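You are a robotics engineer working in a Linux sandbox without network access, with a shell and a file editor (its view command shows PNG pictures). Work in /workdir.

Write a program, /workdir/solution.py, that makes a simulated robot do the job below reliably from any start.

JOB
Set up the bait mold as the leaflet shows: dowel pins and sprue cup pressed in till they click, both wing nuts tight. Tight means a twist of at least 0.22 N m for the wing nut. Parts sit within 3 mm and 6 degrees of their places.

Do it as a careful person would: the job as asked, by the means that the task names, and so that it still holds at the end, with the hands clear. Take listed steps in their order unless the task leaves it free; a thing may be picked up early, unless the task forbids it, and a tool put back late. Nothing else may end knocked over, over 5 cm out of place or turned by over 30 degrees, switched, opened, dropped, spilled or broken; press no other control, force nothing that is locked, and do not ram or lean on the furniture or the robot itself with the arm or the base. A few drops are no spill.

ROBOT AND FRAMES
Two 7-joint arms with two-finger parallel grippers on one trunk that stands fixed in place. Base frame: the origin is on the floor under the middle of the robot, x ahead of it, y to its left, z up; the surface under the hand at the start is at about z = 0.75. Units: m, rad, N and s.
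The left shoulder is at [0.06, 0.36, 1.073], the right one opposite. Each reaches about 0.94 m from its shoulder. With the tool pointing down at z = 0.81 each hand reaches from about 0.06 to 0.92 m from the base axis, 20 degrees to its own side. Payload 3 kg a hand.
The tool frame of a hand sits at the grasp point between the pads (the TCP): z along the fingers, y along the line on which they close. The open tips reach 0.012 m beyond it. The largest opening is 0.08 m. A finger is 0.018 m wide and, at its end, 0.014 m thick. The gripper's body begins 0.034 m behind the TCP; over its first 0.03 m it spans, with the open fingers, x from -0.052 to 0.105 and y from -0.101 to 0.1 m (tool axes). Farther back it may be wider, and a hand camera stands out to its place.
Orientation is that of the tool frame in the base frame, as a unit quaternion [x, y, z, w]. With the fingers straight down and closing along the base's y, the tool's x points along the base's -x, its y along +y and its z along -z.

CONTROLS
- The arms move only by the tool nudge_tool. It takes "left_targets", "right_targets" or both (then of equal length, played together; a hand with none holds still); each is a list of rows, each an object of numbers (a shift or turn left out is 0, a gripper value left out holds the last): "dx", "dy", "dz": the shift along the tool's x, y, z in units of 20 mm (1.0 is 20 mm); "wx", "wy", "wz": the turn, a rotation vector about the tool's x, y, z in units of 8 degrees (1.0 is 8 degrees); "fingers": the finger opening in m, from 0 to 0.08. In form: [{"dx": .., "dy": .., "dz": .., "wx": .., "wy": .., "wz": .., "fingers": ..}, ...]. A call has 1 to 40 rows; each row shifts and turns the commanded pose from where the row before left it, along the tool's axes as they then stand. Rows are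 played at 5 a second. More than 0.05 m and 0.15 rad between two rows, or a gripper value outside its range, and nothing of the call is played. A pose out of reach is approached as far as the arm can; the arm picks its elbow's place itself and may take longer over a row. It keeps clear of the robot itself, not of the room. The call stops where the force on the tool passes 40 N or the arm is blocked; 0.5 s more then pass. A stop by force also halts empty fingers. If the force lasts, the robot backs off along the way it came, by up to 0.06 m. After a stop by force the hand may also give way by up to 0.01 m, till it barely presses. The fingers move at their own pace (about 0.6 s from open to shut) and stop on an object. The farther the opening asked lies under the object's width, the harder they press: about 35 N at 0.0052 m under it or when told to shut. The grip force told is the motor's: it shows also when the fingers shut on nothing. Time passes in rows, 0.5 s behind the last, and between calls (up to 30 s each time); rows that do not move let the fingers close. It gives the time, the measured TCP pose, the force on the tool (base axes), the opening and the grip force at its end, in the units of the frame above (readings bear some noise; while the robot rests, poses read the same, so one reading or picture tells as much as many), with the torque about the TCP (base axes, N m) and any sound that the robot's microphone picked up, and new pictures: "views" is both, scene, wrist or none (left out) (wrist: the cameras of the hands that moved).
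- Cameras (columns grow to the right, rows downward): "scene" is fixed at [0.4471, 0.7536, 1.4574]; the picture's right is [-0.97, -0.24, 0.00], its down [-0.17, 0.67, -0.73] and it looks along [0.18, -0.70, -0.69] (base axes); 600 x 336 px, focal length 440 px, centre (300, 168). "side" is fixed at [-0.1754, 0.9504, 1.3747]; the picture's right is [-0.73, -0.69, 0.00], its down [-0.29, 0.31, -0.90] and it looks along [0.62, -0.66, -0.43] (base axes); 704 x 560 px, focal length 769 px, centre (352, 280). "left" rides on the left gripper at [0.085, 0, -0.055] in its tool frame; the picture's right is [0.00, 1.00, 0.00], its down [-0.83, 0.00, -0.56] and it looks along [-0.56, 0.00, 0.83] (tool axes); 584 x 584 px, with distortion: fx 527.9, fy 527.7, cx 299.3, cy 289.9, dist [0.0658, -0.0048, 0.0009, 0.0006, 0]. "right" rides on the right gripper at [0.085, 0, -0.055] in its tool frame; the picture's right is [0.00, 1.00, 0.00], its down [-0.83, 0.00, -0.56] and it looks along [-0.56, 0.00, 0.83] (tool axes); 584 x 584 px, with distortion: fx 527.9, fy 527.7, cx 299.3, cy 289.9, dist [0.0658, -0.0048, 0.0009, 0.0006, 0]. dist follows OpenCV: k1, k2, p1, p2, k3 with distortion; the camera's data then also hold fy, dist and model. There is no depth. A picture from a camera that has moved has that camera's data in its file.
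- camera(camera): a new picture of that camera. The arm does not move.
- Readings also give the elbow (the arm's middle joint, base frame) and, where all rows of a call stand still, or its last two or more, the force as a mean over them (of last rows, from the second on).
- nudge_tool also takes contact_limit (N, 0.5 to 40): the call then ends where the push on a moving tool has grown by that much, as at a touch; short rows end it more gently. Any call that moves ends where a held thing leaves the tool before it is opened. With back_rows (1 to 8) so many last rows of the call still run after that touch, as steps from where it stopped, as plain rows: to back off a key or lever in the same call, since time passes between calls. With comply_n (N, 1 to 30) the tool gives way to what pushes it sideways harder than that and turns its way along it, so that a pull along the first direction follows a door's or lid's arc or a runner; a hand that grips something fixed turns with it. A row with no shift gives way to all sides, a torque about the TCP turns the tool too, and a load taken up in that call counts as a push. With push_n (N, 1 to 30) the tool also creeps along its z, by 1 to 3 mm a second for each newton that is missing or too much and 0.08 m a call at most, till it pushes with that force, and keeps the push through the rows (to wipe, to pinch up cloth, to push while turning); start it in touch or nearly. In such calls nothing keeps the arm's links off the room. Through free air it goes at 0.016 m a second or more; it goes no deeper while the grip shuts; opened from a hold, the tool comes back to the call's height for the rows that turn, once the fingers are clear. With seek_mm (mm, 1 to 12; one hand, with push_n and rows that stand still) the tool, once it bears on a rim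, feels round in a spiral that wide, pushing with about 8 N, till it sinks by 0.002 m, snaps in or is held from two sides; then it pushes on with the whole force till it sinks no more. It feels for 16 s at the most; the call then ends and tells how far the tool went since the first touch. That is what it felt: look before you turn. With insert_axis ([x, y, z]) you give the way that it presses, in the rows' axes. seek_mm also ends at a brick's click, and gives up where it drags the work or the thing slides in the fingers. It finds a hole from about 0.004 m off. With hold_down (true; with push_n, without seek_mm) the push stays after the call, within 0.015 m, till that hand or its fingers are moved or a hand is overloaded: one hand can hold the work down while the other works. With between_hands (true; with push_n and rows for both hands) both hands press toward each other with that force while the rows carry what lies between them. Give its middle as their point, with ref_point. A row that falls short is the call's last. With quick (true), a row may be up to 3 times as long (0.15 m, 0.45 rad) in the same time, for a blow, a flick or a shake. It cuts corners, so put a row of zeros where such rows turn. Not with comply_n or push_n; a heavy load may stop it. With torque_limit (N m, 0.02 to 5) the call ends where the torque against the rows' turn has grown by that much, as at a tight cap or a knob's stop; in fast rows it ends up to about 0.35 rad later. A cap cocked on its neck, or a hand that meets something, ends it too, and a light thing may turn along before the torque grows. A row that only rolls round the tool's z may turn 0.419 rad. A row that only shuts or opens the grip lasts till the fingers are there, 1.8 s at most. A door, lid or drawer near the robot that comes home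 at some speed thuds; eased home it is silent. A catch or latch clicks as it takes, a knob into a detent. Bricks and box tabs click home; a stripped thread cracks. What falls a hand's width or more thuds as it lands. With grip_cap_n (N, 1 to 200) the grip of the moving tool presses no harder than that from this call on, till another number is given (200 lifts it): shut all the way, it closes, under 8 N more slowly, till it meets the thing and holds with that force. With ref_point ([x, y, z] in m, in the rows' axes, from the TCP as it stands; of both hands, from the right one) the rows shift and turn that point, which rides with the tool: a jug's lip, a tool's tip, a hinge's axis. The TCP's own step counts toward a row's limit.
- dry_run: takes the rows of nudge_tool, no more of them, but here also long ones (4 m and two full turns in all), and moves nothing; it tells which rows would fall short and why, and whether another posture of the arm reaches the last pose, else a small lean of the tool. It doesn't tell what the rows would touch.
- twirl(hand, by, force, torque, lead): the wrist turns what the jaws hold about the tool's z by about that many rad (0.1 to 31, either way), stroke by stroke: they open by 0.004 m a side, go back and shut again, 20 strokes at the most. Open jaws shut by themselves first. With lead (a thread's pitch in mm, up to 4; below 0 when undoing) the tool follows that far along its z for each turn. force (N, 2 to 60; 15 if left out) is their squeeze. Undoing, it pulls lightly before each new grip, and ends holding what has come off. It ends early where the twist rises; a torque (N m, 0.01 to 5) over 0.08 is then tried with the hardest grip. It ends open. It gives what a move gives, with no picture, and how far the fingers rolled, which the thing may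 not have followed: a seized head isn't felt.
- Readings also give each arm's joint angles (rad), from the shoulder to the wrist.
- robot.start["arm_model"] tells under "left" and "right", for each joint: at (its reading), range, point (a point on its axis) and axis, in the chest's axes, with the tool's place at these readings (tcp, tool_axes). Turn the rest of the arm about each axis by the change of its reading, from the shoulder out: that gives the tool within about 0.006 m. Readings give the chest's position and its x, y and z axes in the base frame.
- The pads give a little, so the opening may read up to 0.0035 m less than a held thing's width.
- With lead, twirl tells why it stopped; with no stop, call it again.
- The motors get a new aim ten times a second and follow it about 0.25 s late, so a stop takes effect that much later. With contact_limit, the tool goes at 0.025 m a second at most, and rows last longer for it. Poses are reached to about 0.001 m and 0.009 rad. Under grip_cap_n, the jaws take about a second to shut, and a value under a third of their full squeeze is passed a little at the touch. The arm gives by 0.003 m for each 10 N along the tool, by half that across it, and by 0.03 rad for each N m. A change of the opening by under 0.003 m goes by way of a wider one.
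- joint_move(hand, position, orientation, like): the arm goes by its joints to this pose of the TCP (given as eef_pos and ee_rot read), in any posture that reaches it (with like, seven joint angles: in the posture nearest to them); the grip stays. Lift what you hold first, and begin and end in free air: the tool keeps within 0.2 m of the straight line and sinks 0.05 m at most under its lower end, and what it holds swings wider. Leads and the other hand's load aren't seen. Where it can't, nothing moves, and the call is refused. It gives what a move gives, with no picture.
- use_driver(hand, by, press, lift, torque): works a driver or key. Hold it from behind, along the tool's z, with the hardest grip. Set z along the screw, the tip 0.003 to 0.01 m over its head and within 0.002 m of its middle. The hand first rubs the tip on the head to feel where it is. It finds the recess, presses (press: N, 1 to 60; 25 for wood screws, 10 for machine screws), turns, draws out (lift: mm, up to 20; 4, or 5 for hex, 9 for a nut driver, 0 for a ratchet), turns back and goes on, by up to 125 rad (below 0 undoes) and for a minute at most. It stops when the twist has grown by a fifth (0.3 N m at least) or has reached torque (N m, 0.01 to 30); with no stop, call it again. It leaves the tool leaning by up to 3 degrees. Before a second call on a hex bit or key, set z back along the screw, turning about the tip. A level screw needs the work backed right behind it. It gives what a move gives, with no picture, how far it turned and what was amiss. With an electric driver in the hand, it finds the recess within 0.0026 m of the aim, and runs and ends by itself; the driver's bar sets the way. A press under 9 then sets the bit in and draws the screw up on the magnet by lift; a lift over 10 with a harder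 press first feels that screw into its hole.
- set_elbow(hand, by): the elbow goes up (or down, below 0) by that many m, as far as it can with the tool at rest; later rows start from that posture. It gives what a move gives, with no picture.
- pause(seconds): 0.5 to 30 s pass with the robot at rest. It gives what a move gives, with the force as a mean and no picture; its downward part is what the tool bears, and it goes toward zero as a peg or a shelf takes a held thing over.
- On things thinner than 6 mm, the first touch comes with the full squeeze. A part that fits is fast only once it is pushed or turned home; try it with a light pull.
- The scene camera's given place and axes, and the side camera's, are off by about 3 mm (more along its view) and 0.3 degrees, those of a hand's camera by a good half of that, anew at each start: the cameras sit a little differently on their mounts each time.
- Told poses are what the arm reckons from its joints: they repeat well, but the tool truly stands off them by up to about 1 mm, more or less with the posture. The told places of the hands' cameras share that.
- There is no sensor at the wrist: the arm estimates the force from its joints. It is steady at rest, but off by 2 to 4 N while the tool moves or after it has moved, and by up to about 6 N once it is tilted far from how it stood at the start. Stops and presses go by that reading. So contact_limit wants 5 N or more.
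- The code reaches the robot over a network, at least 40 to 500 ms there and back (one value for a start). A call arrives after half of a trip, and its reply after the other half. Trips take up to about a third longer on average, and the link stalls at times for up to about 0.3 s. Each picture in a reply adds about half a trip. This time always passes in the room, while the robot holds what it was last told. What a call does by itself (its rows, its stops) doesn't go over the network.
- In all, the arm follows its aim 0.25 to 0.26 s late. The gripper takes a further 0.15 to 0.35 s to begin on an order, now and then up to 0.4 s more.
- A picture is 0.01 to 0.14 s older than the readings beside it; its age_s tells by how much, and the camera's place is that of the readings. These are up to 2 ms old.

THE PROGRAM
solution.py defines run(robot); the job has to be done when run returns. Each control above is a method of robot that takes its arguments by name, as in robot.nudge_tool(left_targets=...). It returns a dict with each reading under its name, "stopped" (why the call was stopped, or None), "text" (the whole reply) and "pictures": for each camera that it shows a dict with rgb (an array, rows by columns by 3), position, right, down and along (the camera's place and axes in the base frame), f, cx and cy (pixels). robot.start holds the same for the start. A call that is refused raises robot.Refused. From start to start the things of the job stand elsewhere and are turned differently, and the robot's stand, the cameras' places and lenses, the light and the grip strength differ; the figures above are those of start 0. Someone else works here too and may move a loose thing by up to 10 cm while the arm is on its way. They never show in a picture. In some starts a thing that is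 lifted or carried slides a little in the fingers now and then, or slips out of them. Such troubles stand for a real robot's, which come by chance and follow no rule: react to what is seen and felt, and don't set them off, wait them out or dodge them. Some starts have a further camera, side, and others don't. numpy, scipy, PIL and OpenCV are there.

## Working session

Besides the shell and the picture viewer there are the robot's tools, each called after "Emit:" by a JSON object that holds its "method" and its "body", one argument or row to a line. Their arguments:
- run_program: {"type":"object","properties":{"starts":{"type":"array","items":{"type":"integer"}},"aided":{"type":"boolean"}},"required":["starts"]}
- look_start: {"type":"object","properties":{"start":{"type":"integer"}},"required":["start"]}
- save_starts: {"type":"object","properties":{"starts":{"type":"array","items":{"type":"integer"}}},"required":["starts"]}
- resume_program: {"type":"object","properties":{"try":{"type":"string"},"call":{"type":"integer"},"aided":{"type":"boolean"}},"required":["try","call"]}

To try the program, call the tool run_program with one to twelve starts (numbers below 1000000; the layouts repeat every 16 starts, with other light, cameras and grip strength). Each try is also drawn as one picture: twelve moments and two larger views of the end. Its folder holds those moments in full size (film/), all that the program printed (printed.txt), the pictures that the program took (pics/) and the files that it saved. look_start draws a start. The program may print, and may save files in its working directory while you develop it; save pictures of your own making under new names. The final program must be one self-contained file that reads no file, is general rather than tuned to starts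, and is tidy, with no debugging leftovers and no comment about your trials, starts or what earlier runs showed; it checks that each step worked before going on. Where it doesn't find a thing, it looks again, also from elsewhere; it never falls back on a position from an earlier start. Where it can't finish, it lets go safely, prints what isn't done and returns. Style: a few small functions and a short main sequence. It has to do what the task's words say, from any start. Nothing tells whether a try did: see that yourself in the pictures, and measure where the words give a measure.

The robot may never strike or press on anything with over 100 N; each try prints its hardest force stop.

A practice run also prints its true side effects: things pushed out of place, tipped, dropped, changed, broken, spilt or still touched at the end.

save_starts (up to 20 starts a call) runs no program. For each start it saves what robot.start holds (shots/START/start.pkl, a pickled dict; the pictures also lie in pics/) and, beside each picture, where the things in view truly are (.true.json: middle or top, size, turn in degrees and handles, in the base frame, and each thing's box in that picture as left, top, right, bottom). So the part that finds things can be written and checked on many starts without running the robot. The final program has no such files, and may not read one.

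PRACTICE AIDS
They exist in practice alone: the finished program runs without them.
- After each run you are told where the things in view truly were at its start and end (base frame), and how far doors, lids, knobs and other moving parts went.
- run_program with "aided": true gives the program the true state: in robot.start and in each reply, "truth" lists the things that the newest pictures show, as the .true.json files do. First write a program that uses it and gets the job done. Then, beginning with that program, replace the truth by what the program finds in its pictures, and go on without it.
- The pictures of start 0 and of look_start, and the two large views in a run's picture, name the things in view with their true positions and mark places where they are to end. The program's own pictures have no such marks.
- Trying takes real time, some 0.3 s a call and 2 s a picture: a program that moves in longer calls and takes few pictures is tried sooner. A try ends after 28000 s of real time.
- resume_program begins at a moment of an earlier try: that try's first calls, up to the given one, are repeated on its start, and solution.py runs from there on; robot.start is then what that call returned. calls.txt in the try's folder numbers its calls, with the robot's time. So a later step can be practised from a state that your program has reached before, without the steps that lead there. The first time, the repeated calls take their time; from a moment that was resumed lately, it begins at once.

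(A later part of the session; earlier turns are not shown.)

```bash
cd /workdir; ls; cat runs/022_start36/log.txt | head -150
```

```text
build.sh
dev
final.py
last.sh
mont.py
pics
runs
shots
solution.py
start0
tab.py
v
   6.9 c2    mold_in e0 m1157/0.73 [685.7 -99.7 787.9] t0 y-0 d[ 0.7  0.3  1.6  0.1 -0.4 -0.1] vs t mold [-5.3  0.3  5.4] t0 
  35.2 c10   calibrate right e1 m10273/0.76 [687.6 -99.4 785.5] t0 y-0 d[ 1.9  0.3 -2.4  0.2 -0.1  0.1] vs t mold [-3.4  0.6  3. ] t0 mount [ 0.3  1.5  3.   0.2 -0.  -0.1] 
  45.8 c12   mold_in e2 m1206/0.76 [688.4 -98.3 784.4] t0 y-0 d[ 0.7  1.2 -1.   0.1 -0.2 -0. ] vs t mold [-2.6  1.7  1.9] t0 
  71.6 c19   calibrate left e3 m9379/0.75 [687.5 -98.7 785.3] t0 y-0 d[-0.9 -0.4  0.9 -0.1 -0.1  0. ] vs t mold [-3.5  1.3  2.8] t0 mount [ 0.1  0.3 -1.1  0.1 -0.1 -0.1] 
  71.6 c19   search 
        thick core rod m123/0.44 [658.6 135.6 776.5] t1 y-0
        thick core rod m102/0.41 [657.7  91.4 779.2] t1 y0
        thin core rod m99/0.33 [658.7  47.8 775.2] t1 y4
        thin core rod m54/0.39 [658.5 179.9 775. ] t0 y-0
        mold top m2160/0.68 [848.6 -51.  766.2] t4 y-1
        dowel pin m377/0.68 [571.5 -63.9 761.8] t0 y0
        wing nut m357/0.65 [ 570.  -376.9  757.5] t98 y-86
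        wing nut m291/0.52 [ 818.9 -268.3  759.2] t0 y137
        sprue cup m274/0.70 [ 788.  -364.5  759.1] t0 y-2
        dowel pin m169/0.69 [ 716.  -422.4  761.6] t0 y-1 (55s)
  71.6 c19   explore board [687.6 -98.  785.5] t0 y0 leaflet [ 967.  -101.   749.5] t0 y-15 (61s)
  71.6 c19   ===== right dowel pin
 111.6 c21   second_thoughts dowel pin 1v e4 m28/0.38 [571.7 -65.1 761.7] t0 y-2 d[ 0.2 -1.2  0.   0.3 -0.1 -1.6] vs el pin [-0.3 -0.1 -0.3] t0 
 116.0 c22   second_thoughts dowel pin 2v e5 m143/0.56 [571.5 -64.8 761.7] t0 y-1 d[-0.  -1.   0.   0.1 -0.1 -1.5] vs el pin [-0.5  0.2 -0.3] t0 
 116.0 c24   choose dowel pin -> right gap 8 open 26 pick lean 0 head 59; put lean 0 head 60 goal [ 710.5 -178.7  790. ] t0 y-0 
 121.7 c25   refine e6 m90/0.59 [571.4 -64.6 761.7] t0 y-5 d[-0.1  0.2  0.   0.1 -0.   0.1] vs el pin [-0.6  0.4 -0.3] t0
 126.9 c29       r {'contact_limit': 6} z781.6 F [0.8, -1.1, -0.9] Tz -0.05 gap 0.026  
 128.5 c30       r {'contact_limit': 6} z777.0 F [-0.2, -0.2, -1.4] Tz -0.05 gap 0.026  
 131.0 c32   pick_up gap 8.7 
 134.4 c33   measure_mold e7 m848/0.65 [687.6 -99.8 786. ] t0 y-0 d[ 0.1 -1.1  0.6 -0.   0.1 -0.2] vs t mold [-3.4  0.2  3.5] t0 
 134.4 c33   measure_load e8 m69/0.62 [ 710.5 -178.7  813.3] t2 y-1 d[ 0.3  0.3  0.1  1.3 -0.9 -0.1] vs el pin [-0.5  1.3 -0.7] t1 held [-0.2 -0.1 15. ] steady m69/0.62 slid m82/0.69 
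 140.6 c40   line_up level 805.7 off [ 0.6 -0.1  0.6  0.2 -0.  -0. ] 
 143.0 c41       r {'contact_limit': 7} z806.2 F [-0.7, 1.6, 2.1] Tz -0.07 gap 0.0087  
 148.0 c44   measure_mold e9 m949/0.69 [687.8 -99.6 785.7] t0 y-0 d[ 0.2  0.2 -0.4  0.1 -0.   0. ] vs t mold [-3.2  0.4  3.2] t0 
 159.2 c52       r {'contact_limit': 15} z809.8 F [-0.5, 0.0, 1.9] Tz -0.02 gap 0.0 snap stopped in row 19 (right hand): the force on the tool changed by as mu
 160.4 c53   ===== left dowel pin
 164.1 c54   second_thoughts dowel pin 1v e10 m81/0.54 [ 716.2 -422.4  761.7] t0 y0 d[0.1 0.1 0.  0.1 0.2 0.2] vs el pin [ 0.2  0.6 -0.3] t0 
 168.4 c55   second_thoughts dowel pin 2v e11 m124/0.53 [ 715.9 -422.3  761.7] t0 y-3 d[-0.2  0.2  0.  -0.1  0.1 -3.4] vs el pin [-0.1  0.7 -0.3] t0 
 168.4 c57   choose dowel pin -> right gap 8 open 26 pick lean 0 head 42; put lean 0 head 60 goal [711.  -19.7 790.2] t0 y15 
 173.9 c58   refine e12 m53/0.54 [ 715.7 -422.6  761.7] t0 y-7 d[-0.2 -0.4 -0.   0.2 -0.   0.4] vs el pin [-0.3  0.4 -0.3] t0
 182.7 c66       r {'contact_limit': 6} z781.5 F [-0.5, 0.1, -0.8] Tz 0.06 gap 0.026  
 184.3 c67       r {'contact_limit': 6} z777.5 F [-0.7, -0.7, -0.6] Tz -0.04 gap 0.026  
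 187.0 c69   pick_up gap 8.7 
 191.7 c70   measure_mold e13 m1426/0.78 [687.2 -99.6 785.7] t0 y-0 d[-0.6 -0.   0.1 -0.1 -0.1  0.1] vs t mold [-3.8  0.4  3.2] t0 
 191.7 c70   measure_load e14 m52/0.50 [711.9 -19.  815.5] t1 y15 d[-0.   0.4  0.2  0.9 -0.4  0. ] vs el pin [-0.1  1.  -0.5] t1 held [-0.5  0.2 15.4] steady m52/0.50 slid m75/0.63 
 193.6 c72   line_up level 805.8 off [ 0.  -0.2  0.6 -0.1 -0.1  0.2] 
 196.1 c73       r {'contact_limit': 7} z806.3 F [0.9, 1.7, 3.4] Tz -0.14 gap 0.0087  
 201.3 c76   measure_mold e15 m1217/0.76 [687.2 -99.8 785.6] t0 y0 d[ 0.  -0.1 -0.2 -0.1  0.   0.1] vs t mold [-3.8  0.2  3.1] t0 
 213.8 c85       r {'contact_limit': 15} z809.7 F [0.5, -0.9, 0.1] Tz -0.08 gap 0.0 snap stopped in row 20 (right hand): the force on the tool changed by as mu
 215.2 c86   ===== right thin core rod
 218.7 c87   second_thoughts thin core rod 1v e16 m134/0.55 [655.5  46.4 779.5] t5 y0 d[-0.7  1.1 -0.  -0.   0.5  0. ] vs re rod [-3.6  0.4  1.2] t0 
 223.4 c88   second_thoughts thin core rod 2v e17 m168/0.41 [658.3  46.8 774.9] t0 y-0 d[-0.4  1.5 -0.1 -0.   0.2 -0.3] vs re rod [-0.7  0.6 -1.2] t0 
 229.9 c89   second_thoughts thin core rod 3v e18 m219/0.38 [658.2  46.5 775. ] t0 y-0 d[-0.5  1.2 -0.   0.   0.3 -0.1] vs re rod [-0.8  0.4 -1.2] t0 
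 229.9 c91   choose thin core rod -> right gap 14 open 23 pick lean 5 head 180; put lean 5 head -180 goal [ 638.5 -116.8  785.6] t0 y0 
 240.1 c92   refine e19 m158/0.42 [658.2  46.2 775. ] t0 y0 d[-0.1 -0.3 -0.  -0.  -0.1  0.4] vs re rod [-0.8  0.3 -1.1] t0
 248.9 c100      r {'contact_limit': 6} z785.0 F [-0.9, -0.9, -0.2] Tz -0.03 gap 0.023  
 250.4 c101      r {'contact_limit': 6} z782.4 F [-0.3, -0.9, 0.0] Tz 0.0 gap 0.023  
 252.8 c103  pick_up gap 13.7 
 255.9 c104  measure_mold e20 m882/0.90 [687.4 -99.7 785.8] t0 y0 d[ 0.2  0.1  0.2  0.1  0.  -0. ] vs t mold [-3.6  0.3  3.3] t0 
 255.9 c104  measure_load e21 m316/0.58 [ 637.3 -117.5  808.8] t1 y-0 d[-0.2 -0.   0.2  0.  -0.7 -0.2] vs re rod [-0.7  0.5 -0.9] t1 held [3.2 0.  7.4] steady m316/0.58 slid m314/0.58 
 259.5 c108  line_up level 793.1 off [-0.2 -0.2 -0.3 -0.2  0.1  0. ] 
 262.0 c109      r {'contact_limit': 7} z792.6 F [-0.9, 0.2, 2.9] Tz 0.04 gap 0.0135  
 266.8 c112  measure_mold e22 m985/0.90 [687.6 -99.5 785.8] t0 y-0 d[ 0.2  0.2  0.   0.1 -0.1 -0.1] vs t mold [-3.4  0.5  3.3] t0 
 266.8 c112  check e23 m122/0.33 [ 639.4 -116.3  785.9] t0 y1 d[ 0.4  0.1  0.   0.  -0.1  1.5] vs re rod [ 0.4  1.4 -0.1] t0
 266.8 c112  ===== left thin core rod
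 277.8 c114  second_thoughts thin core rod 1v e24 m120/0.49 [655.  179.4 779.7] t4 y0 d[-1.  -0.6  0.  -0.   0.2  0.2] vs re rod [-4.1  1.4  1.6] t0 
 282.4 c115  second_thoughts thin core rod 2v e25 m239/0.48 [658.1 179.3 774.9] t0 y0 d[-0.3 -0.6 -0.1 -0.1 -0.4  0.2] vs re rod [-0.9  1.4 -0.9] t0 
 289.0 c116  second_thoughts thin core rod 3v e26 m363/0.49 [658.1 179.6 774.9] t0 y-0 d[-0.4 -0.3 -0.2 -0.1 -0.1 -0.2] vs re rod [-0.9  1.5 -1.1] t0 
 289.0 c118  choose thin core rod -> left gap 14 open 23 pick lean 0 head 180; put lean 0 head 180 goal [639.  -82.5 785.8] t0 y-0 
 299.3 c119  refine e27 m236/0.56 [658.2 179.  774.9] t0 y-0 d[ 0.1 -0.6  0.  -0.  -0.1  0.2] vs re rod [-0.8  1.  -1. ] t0
 308.1 c127      l {'contact_limit': 6} z784.9 F [-0.3, -0.2, 1.7] Tz 0.16 gap 0.0222  
 309.5 c128      l {'contact_limit': 6} z781.4 F [-0.6, -0.3, 1.4] Tz 0.05 gap 0.0222  
 312.0 c130  pick_up gap 13.7 
 315.7 c131  measure_mold e28 m688/0.89 [687.5 -98.9 785.9] t0 y0 d[-0.1  0.6  0.1  0.1 -0.   0.1] vs t mold [-3.5  1.1  3.4] t0 
 315.7 c131  measure_load e29 m238/0.52 [640.6 -83.1 811.7] t0 y0 d[-0.1 -0.1  0.7 -0.   0.1  0.3] vs re rod [-0.4  1.2 -0.2] t1 held [2.4 0.1 5.8] steady m238/0.52 slid m238/0.52 
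 317.6 c133  line_up level 791.7 off [ 0.2 -0.2  0.6  0.1 -0.1  0.1] 
 319.8 c134      l {'contact_limit': 7} z791.8 F [0.0, -0.4, 3.6] Tz 0.04 gap 0.0135  
 324.6 c137  measure_mold e30 m964/0.87 [687.7 -98.9 785.6] t0 y0 d[ 0.2  0.  -0.3  0.  -0.1  0. ] vs t mold [-3.3  1.1  3.1] t0 
 324.6 c137  check e31 m149/0.39 [ 639.4 -116.3  785.5] t0 y0 d[ 0.4 -0.4 -0.   0.  -0.1  0.4] vs re rod [ 0.4  0.9 -0.4] t0
 324.6 c137  check e32 m151/0.41 [639.4 -82.3 785.6] t0 y-0 d[ 0.4 -0.4  0.  -0.   0.  -0.2] vs re rod [ 0.4  0.7 -0.4] t0
 324.6 c137  ===== right thick core rod
 331.3 c138  second_thoughts thick core rod 1v e33 m119/0.49 [655.5  91.4 780.8] t4 y-0 d[-2.1 -0.1  0.1 -0.  -0.1 -0. ] vs re rod [-3.6  1.4  1.8] t0 
 335.9 c139  second_thoughts thick core rod 2v e34 m242/0.49 [657.8  91.8 779.2] t0 y0 d[ 0.1  0.4 -0.1 -0.1 -0.5  0.2] vs re rod [-1.2  1.9  2.5] t0 
 335.9 c141  choose thick core rod -> left gap 14 open 23 pick lean 0 head -180; put lean 0 head -180 goal [ 639.1 -149.9  785.6] t0 y0 
 341.7 c142  refine e35 m182/0.52 [660.5  91.  779.3] t1 y-0 d[ 2.8 -0.8  0.  -0.  -0.4 -0.3] vs re rod [1.5 1.  2.7] t0
 350.4 c150      l {'contact_limit': 6} z789.9 F [1.1, 0.9, 0.5] Tz 0.15 gap 0.0224  
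 352.1 c151      l {'contact_limit': 6} z785.8 F [1.0, 1.0, 0.9] Tz -0.03 gap 0.0224  
 354.5 c153  pick_up gap 13.5 
 358.2 c154  measure_mold e36 m648/0.77 [687.8 -99.  785.7] t0 y-0 d[ 0.  -0.2  0.1  0.1  0.1 -0.1] vs t mold [-3.2  1.   3.2] t0 
 358.2 c154  measure_load e37 m150/0.44 [ 640.2 -150.5  810. ] t1 y0 d[ 0.  -0.3 -0.3  0.  -0.9 -0.1] vs re rod [2.2 0.5 2.7] t1 held [2.3 0.3 6.8] steady m150/0.44 slid m150/0.40 
 361.1 c157  line_up level 792.6 off [ 0.3 -0.1 -0.2  0.   0.1 -0.1] 
 363.1 c158      l {'contact_limit': 7} z801.0 F [0.5, 0.4, 2.3] Tz 0.1 gap 0.0135  stopped in row 7 (left hand): the force on the tool changed by as much
 366.6 c159      l {'push_n': 9, 'seek_mm': 3, 'insert_axis': [0.009, -0.003, 1.0]} z793.9 F [0.0, 1.5, 3.5] Tz 0.21 gap 0.0135  stopped in row 10 (left hand): it sank and bears again, or is held fro
 367.6 c160      l {'contact_limit': 7} z793.8 F [-1.6, 2.8, 7.2] Tz 0.19 gap 0.0135  
 373.0 c163  measure_mold e38 m754/0.88 [687.8 -99.1 785.5] t0 y0 d[ 0.  -0.1 -0.2  0.1  0.1  0. ] vs t mold [-3.2  0.9  3. ] t0 
 373.0 c163  check e39 m172/0.41 [ 639.3 -115.5  785.5] t0 y-1 d[ 0.2  0.7 -0.1  0.   0.1 -0.8] vs re rod [ 0.3  1.2 -0.6] t0
 373.0 c163  check e40 m138/0.39 [639.5 -82.2 785.6] t0 y-1 d[ 0.3 -0.1  0.1 -0.  -0.  -1.2] vs re rod [ 0.4  0.2 -0.4] t0
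 373.0 c163  check e41 m157/0.39 [ 639.1 -150.9  785.7] t0 y1 d[-0.1 -0.8  0.1  0.  -0.3  0.6] vs re rod [ 0.1  0.4 -0.2] t0
 373.0 c163  ===== left thick core rod
 379.8 c164  second_thoughts thick core rod 1v e42 m151/0.55 [655.5 135.7 780.8] t4 y0 d[-0.6  0.   0.1 -0.  -0.   0.1] vs re rod [-3.6  1.7  1.8] t0 
 384.5 c165  second_thoughts thick core rod 2v e43 m272/0.53 [657.  136.4 780.6] t1 y-0 d[ 1.   0.7 -0.1 -0.1 -2.9 -0.3] vs re rod [-2.   2.2  3. ] t0 
 384.5 c167  choose thick core rod -> left gap 14 open 32 pick lean 1 head 180; put lean 0 head -180 goal [639.1 -48.1 785.5] t0 y0 
 390.5 c168  refine e44 m173/0.64 [660.9 135.2 780.6] t1 y-0 d[ 3.9 -1.1  0.  -0.  -0.1  0.3] vs re rod [1.9 1.2 3.1] t0
 399.3 c176      l {'contact_limit': 6} z790.5 F [0.9, 0.8, 0.8] Tz 0.17 gap 0.0314  
 400.8 c177      l {'contact_limit': 6} z787.1 F [1.0, 1.4, 1.4] Tz 0.26 gap 0.0314  
 403.6 c179  pick_up gap 13.3 
 406.9 c180  measure_mold e45 m733/0.77 [687.5 -99.3 785.4] t0 y-0 d[-0.3 -0.2 -0.1  0.   0.1 -0.1] vs t mold [-3.5  0.7  2.9] t0 
 406.9 c180  measure_load e46 m128/0.38 [638.2 -47.9 811.5] t5 y-0 d[-0.7 -0.2  0.7 -0.1  4.8 -0.5] vs re rod [1.1 1.1 1. ] t1 held [2.6 0.2 5.7] steady m27/0.35 slid m128/0.38 
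 408.8 c182  line_up level 790.9 off [ 0.2  0.1  0.1  0.  -0.1 -0. ] 
 411.1 c183      l {'contact_limit': 7} z794.2 F [1.6, -1.3, 1.9] Tz 0.17 gap 0.0133  stopped in row 8 (left hand): the force on the tool changed by as much
 428.3 c184      l {'push_n': 9, 'seek_mm': 3, 'insert_axis': [-0.083, 0.001, 0.997]} z793.1 F [0.3, -0.4, 11.0] Tz 0.06 gap 0.0133  
 429.9 c185      l {'contact_limit': 7} z793.1 F [1.6, -2.7, 2.4] Tz -0.08 gap 0.0133  stopped in row 3 (left hand): the force on the tool changed by as much
 434.9 c188  measure_mold e47 m704/0.89 [687.7 -99.  785.6] t0 y0 d[ 0.1  0.3  0.2 -0.   0.1  0.1] vs t mold [-3.3  1.   3.1] t0 
 434.9 c188  check e48 m130/0.38 [ 639.2 -115.5  785.7] t0 y1 d[0.2 0.5 0.  0.  0.  0.9] vs re rod [ 0.2  1.9 -0.3] t0
 434.9 c188  check e49 m190/0.49 [639.2 -82.5 785.6] t0 y0 d[ 0.2 -0.5 -0.   0.   0.   0.1] vs re rod [ 0.2  1.5 -0.4] t0
 434.9 c188  check e50 m162/0.39 [639.1 -47.4 785.7] t0 y-0 d[ 0.2  0.6  0.  -0.  -0.2 -0.2] vs re rod [ 0.1  1.5 -0.3] t0
 434.9 c188  ===== mold top
 441.7 c189  second_thoughts mold top 1v e51 m644/0.66 [848.8 -50.5 765.6] t4 y-1 d[-5.8 -5.5  6.4  3.6 -0.7  4.6] vs ld top [-0.3  1.4 -0.8] t4 
 446.1 c190  second_thoughts mold top 2v e52 m1320/0.64 [848.5 -50.7 765.6] t4 y-1 d[-0.1  0.3 -1.8  3.7 -0.4  4.8] vs ld top [-0.6  1.2 -0.8] t4 
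 452.1 c193  choose mold top -> right gap 52 open 70 pick lean 20 head -2; put lean 20 head 0 goal [687.7 -99.  785.6] t0 y0 
 457.2 c194  measure_mold e53 m1146/0.78 [687.5 -99.3 786.8] t0 y-0 d[-0.1 -0.4  1.2  0.1  0.1 -0.1] vs t mold [-3.4  0.6  4.3] t0 
 461.2 c195  refine e54 m362/0.51 [850.3 -52.2 765.7] t4 y-1 d[ 1.9 -1.5  0.   0.2 -0.6  0.1] vs ld top [ 1.1 -0.4 -0.7] t4
 468.1 c201      r {'contact_limit': 6} z798.2 F [-0.8, -0.3, -1.3] Tz -0.03 gap 0.0693  
 469.5 c202      r {'contact_limit': 6} z795.9 F [-0.5, -0.8, 1.1] Tz 0.04 gap 0.0693  
 472.9 c204  pick_up gap 51.9 
 476.1 c205  measure_load no fit m1/0.50 held [ 2.5  0.  31.3] steady m0/0.50 slid m1/0.50 
 481.4 c211  line_up level 817.2 off [ 0.1 -0.1 -0.6 -0.2  0.1  0.1] 
 485.2 c212      r {'contact_limit': 7} z827.0 F [1.2, -0.8, -3.3] Tz 0.04 gap 0.0519  stopped in row 16 (right hand): the force on the tool changed by as mu
 488.2 c213      r {'push_n': 9, 'seek_mm': 3, 'insert_axis': [0.344, -0.003, 0.939]} z815.5 F [0.3, -0.7, -3.3] Tz 0.06 gap 0.0519  stopped in row 10 (right hand): it sank and bears again, or is held fr
 489.1 c214      r {'contact_limit': 7} z815.5 F [-0.4, -0.4, -4.0] Tz 0.18 gap 0.0519  
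 499.3 c218  check e55 m2346/0.74 [688.8 -99.3 786.5] t0 y0 d[ 1.3  0.  -0.3  0.2 -0.5  0.1] vs ld top [0.7 0.6 0.1] t0
 499.3 c218  ===== right wing nut
 503.7 c219  second_thoughts wing nut 1v e56 m201/0.55 [ 820.5 -268.2  759.4] t0 y137 d[-1.   0.1  0.2  0.2 -0.1  1.9] vs ng nut [ 1.4  0.8 -1.1] t0 
 508.0 c220  second_thoughts wing nut 2v e57 m395/0.54 [ 819.8 -268.   759.6] t0 y137 d[-1.6  0.3  0.4  0.2  0.   2. ] vs ng nut [ 0.8  1.  -0.9] t0 
 508.0 c222  choose wing nut -> right gap 38 open 56 pick lean 0 head 47; put lean 0 head 60 goal [ 679.5 -179.3  808.3] t0 y150 
 512.2 c223  refine e58 m288/0.54 [ 819.3 -268.5  759.7] t0 y137 d[-0.5 -0.5  0.1  0.1 -0.1 -3.5] vs ng nut [ 0.3  0.5 -0.8] t0
 520.7 c231      r {'contact_limit': 6} z781.1 F [0.1, -0.8, -0.6] Tz -0.08 gap 0.056  
 522.3 c232      r {'contact_limit': 6} z775.6 F [0.2, -0.3, -0.7] Tz 0.0 gap 0.056  
 525.4 c234  pick_up gap 38.2 
 528.7 c235  measure_mold e59 m566/0.69 [ 687.7 -100.6  787.7] t0 y0 d[ 0.2 -1.3  0.9 -0.   0.2  0. ] vs ld top [-0.2 -0.6  1.3] t0 
 528.7 c235  measure_load e60 m162/0.49 [ 679.2 -178.6  829.9] t0 y150 d[ 0.1  0.4  1.1  0.3 -0.1 -0.1] vs ng nut [0.2 0.4 0.4] t0 held [ 0.2  0.1 14.7] steady m162/0.49 slid m167/0.51 
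 534.8 c242  line_up level 824.0 off [-0.1  0.1  0.5  0.2 -0.2  0.2] 
 537.1 c243      r {'contact_limit': 7} z823.1 F [0.6, 0.6, 0.5] Tz 0.07 gap 0.0382  stopped in row 7 (right hand): the force on the tool changed by as muc
 541.9 c246  measure_mold e61 m534/0.66 [ 687.7 -100.5  787.7] t0 y-0 d[ 0.   0.1  0.  -0.   0.2 -0.1] vs ld top [-0.2 -0.5  1.3] t0 
 541.9 c246  nut_on_stud e62 m338/0.59 [ 679.5 -180.3  809.1] t0 y150 d[-0.   0.2 -0.6  0.2  0.   0.2] vs ng nut [-0.5 -0.3  1.6] t0 in mold [ -8.  -79.8  21.4] t0 y150 
 554.4 c255      r {'contact_limit': 6} z823.1 F [-0.1, -0.3, -0.4] Tz -0.02 gap 0.0502  
 559.7 c257      r {'torque_limit': 0.35} z822.9 F [4.3, 1.8, -0.5] Tz -0.06 gap 0.0144  
 569.7 c261      r {'torque_limit': 0.35} z822.8 F [2.3, 2.7, -0.9] Tz -0.12 gap 0.0144  
 578.9 c265      r {'torque_limit': 0.35} z821.5 F [3.2, 1.3, -0.8] Tz -0.07 gap 0.0146  
 588.9 c269      r {'torque_limit': 0.35} z820.4 F [0.6, 0.2, -2.5] Tz -0.04 gap 0.0146  
 598.9 c273      r {'torque_limit': 0.35} z821.0 F [1.0, -1.1, -1.5] Tz -0.11 gap 0.0144  
 608.0 c277      r {'torque_limit': 0.35} z819.9 F [-0.6, 0.3, -1.1] Tz 0.03 gap 0.0144  
 617.7 c281      r {'torque_limit': 0.35} z818.6 F [0.0, 0.6, -1.4] Tz -0.17 gap 0.0146  
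 627.3 c285      r {'torque_limit': 0.35} z818.0 F [-0.6, -0.8, -0.3] Tz -0.12 gap 0.0146  
 636.5 c289      r {'torque_limit': 0.35} z817.3 F [-0.8, -0.4, 0.2] Tz -0.03 gap 0.0146  
```

```bash
cd /workdir; cat dev/p4.py
```

```text
# ---------------------------------------------------------------- the bench

def depth_in(ground, points, pose):
    """How deep the points of a body at a pose reach into the ground."""
    points = moved(pose, points)
    return (ground.at(points) - points[:, 2]).max()


def levelled(pose):
    return shift(*place(pose)) @ turn(z=np.degrees(np.arctan2(pose[1, 0], pose[0, 0])))


class Bench:
    """What is known of the things on the table, and the arms' ways among them."""

    def __init__(self, robot):
        self.arms = [Arm(robot, "right"), Arm(robot, "left")]
        self.working = None  # the arm that is over the table
        pictures = robot.start["pictures"]
        self.board = board_in([View(pictures[name]) for name in ("scene", "side") if name in pictures])
        self.mold = self.board.copy()
        self.leaflet = []
        self.loose = []  # the parts that lie about
        self.decoys = []  # what looked like a part and was none
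        self.seated = {}  # for each filled seat, its part's pose in the mold's frame
        self.done = set()  # the seats whose parts are home
        self.lost = None  # the spot where a part has just gone missing

    def fixtures(self):
        return [(MOLD, self.mold), (PLATE, self.mold), (PADS, self.board), (RACKS, self.board)] + self.leaflet

    def parts(self, *but):
        return ([(seat.kind.shape, self.mold @ pose) for seat, pose in self.seated.items()]
                + [(part.kind.shape, part.pose) for part in self.loose if all(part is not other for other in but)])

    def ground(self, *but):
        """The relief of all known things, but for some loose parts."""
        return Relief(self.board).plus([(BOARD, self.board)] + self.fixtures() + self.parts(*but))

    def forget(self, part):
        self.loose = [other for other in self.loose if other is not part]

    def unseat(self, seat):
        """Counts a seat's part among the loose ones again."""
        self.done.discard(seat)
        self.loose.append(Part(seat.kind, self.mold @ self.seated.pop(seat)))

    def unexplained(self, view, but=None, bare_mold=True):
        """The view without the known things; with bare_mold, only the outlines of the large fixtures go."""
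        margin = max(2, round(1.2 * view.focal[0] / (view.pose[2, 3] - self.board[2, 3] - TABLE_LEVEL)))
        blot = view.trace if bare_mold else view.cover
        covered = [(PADS, self.board)] + self.leaflet + self.parts(but)
        return view.without(sum(blot(*thing, margin) for thing in self.fixtures()) + view.trace(BOARD, self.board, margin + 1)
                            + sum(view.cover(*thing, margin) for thing in covered))

    # ------------------------------------------------ moving

    def use(self, arm):
        """Takes the other arm out of the way; with None, both."""
        for other in self.arms:
            if other is not arm and norm(place(other.aim) - place(other.home)) > 20:
                self.follow(other, self.route(other, other.home))
        self.working = arm

    def route(self, arm, goal, opening=0):
        """The stops of a way that passes over all that is known, drawing back from the leaflet if need be."""
        ground = self.ground().widened(10)
        ground.heights = np.maximum(ground.heights, self.board[2, 3] + 2)
        points = hand_points(0, 10 * np.ceil(max(arm.gap, opening) / 10))
        if arm.load:
            points = np.vstack([points, moved(arm.load.pose, arm.load.kind.skin)])
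        routes = []
        for edge in self.board[0, 3] + np.array([1000, 70, 0, -80]):
            stops = [arm.aim, *(shift(x=min(0, edge - pose[0, 3])) @ pose for pose in (arm.aim, goal)), goal]
            level = max(pose[2, 3] + depth_in(ground, points, pose) for pose in arm.path(stops, 15)) + 10
            stops = [raised(pose, max(0, level - pose[2, 3])) for pose in stops] + [goal]
            poses = np.array(arm.path([arm.aim, *stops]))
            beyond = max(arm.stretch(poses).max() - 712, abs(arm.roll(poses)).max() - 158, 0)
            routes.append((len(poses) + level / 20 + 5 * beyond, stops))
        return min(routes, key=lambda each: each[0])[1]

    def follow(self, arm, stops, **options):
        if not arm.go(*stops, step=30 if arm.load else 40, **options):
            raise Trouble(f"the {arm.name} arm was stopped on its way")
        if norm(place(arm.pose) - place(arm.aim)) > 1.5:
            arm.take_place()

    def travel(self, arm, goal, **options):
        self.use(arm)
        self.follow(arm, self.route(arm, goal, options.get("opening", 0)), **options)

    def look(self, arm, pose, **options):
        self.travel(arm, pose, rest=2, views="wrist", **options)
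        return arm.view()

    def tour(self, arm, poses):
        """Views from those of the poses that can be reached and are free."""
        ground = self.ground().widened(10)
        return [self.look(arm, pose) for pose in poses
                if pose is not None and depth_in(ground, hand_points(0, 80), pose) < -10]

    def nearest_arm(self, point):
        return min(self.arms, key=lambda arm: norm((point - arm.shoulder)[:2]) - 60 * (arm is self.working))

    # ------------------------------------------------ looking

    def find_mold(self, arm):
        """Looks for the mold from above, where it was and then around; gives the view that showed it."""
        for offset in sorted(square_grid(200, 200), key=norm):
            near = shift(*offset) @ self.mold
            for view in self.tour(arm, [arm.viewpoint(place(near), 330, 0, -10)]):
                match = mold_in([self.mold_view(arm, view)], near, self.mold_shape())
                if match.share > 0.5 and match.merit > 300:
                    self.mold = levelled(match.pose)
                    return view
        raise Trouble("the mold is not to be found")

    def mold_shape(self):
        return TOP if any(seat.kind is MOLD_TOP for seat in self.seated) else MOLD

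    def mold_view(self, arm, view):
        """The view without what hides the mold."""
        things = [thing for thing in self.parts() if thing[0] is not self.mold_shape()]
        if arm.load:
            things.append((arm.load.kind.shape, arm.pose @ arm.load.pose))
        return view.without(sum(view.cover(*thing, 4) for thing in things))

    def measure_mold(self, arm, view):
        """Takes the mold's pose from a close view; tells whether it was still near its place."""
        match = fit(self.mold_shape(), self.mold, [self.mold_view(arm, view)], (3, 3, 2, 0.15, 0.15, 1.5),
                    (20, 8, 5, 4, 3, 2.5), sway=0.02)
        if match.share > 0.35:
            self.mold = levelled(match.pose)
        return match.share > 0.35

    def survey(self, arm, sweep=0):
        """Views of an arm's side of the table; each further sweep reaches farther and looks from elsewhere."""
        stations = [(60 * (-1) ** (i + sweep), y * (1 + sweep / 4), TABLE_LEVEL)
                    for i, y in enumerate(range(-340, 300, 105), 1) if (y > 0) == (arm.side > 0)]
        return self.tour(arm, [arm.viewpoint(moved(self.board, station), 400, -35 * arm.side * sweep, -15)
                               for station in sorted(stations, key=lambda station: -abs(station[1]))])

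    def calibrate(self, arm):
        """Learns how an arm's camera sits by looking at the mold from all round; gives the wide views."""
        for _ in range(3):
            wide = [self.find_mold(arm)] + self.survey(arm)
            target = moved(self.mold, (0, 35 * arm.side, 0))
            close = self.tour(arm, [arm.viewpoint(target, distance, -arm.side * heading, pitch) for distance, heading, pitch
                                    in ((210, 0, 0), (170, 90, 0), (210, 180, 0), (190, 120, -25))])
            match = fit(MOLD, self.mold, wide + close, (10, 10, 5, 0.3, 0.3, 3), (24, 12, 6, 4, 2.5, 2, 2),
                        sway=0.25, calibrate=arm)
            if match.share > 0.5:
                arm.sag = 0 if arm is self.arms[0] else self.board[2, 3] - match.pose[2, 3]
                self.mold = raised(levelled(match.pose), arm.sag)
                self.board[2, 3] = self.mold[2, 3]
                return wide
            arm.mount = np.eye(4)
        raise Trouble("the pictures of the mold do not agree")

    def explore(self):
        views = [view for arm in self.arms for view in self.calibrate(arm)]
        self.board = levelled(best(fit(BOARD, start, views, (10, 10, 0.02, 0.02, 0.02, 2), (24, 12, 6, 4), sway=0.7)
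                                   for start in (self.mold, self.board)).pose)
        self.leaflet = [(LEAFLET, leaflet_in(views, self.board).pose)]
        self.take_stock(views)

    def take_stock(self, views, bare_mold=False):
        """Searches views for the parts that are neither seated nor known."""
        wanted = collections.Counter(seat.kind for seat in SEATS if seat not in self.seated)
        wanted.subtract(part.kind for part in self.loose)
        views = [self.unexplained(view, bare_mold=bare_mold) for view in views]
        views = [view.without(sum(view.cover(part.kind.shape, part.pose) for part in self.decoys)) for view in views]
        self.loose += [Part(kind, match.pose) for kind, match in search(wanted, views, self.ground())]
```

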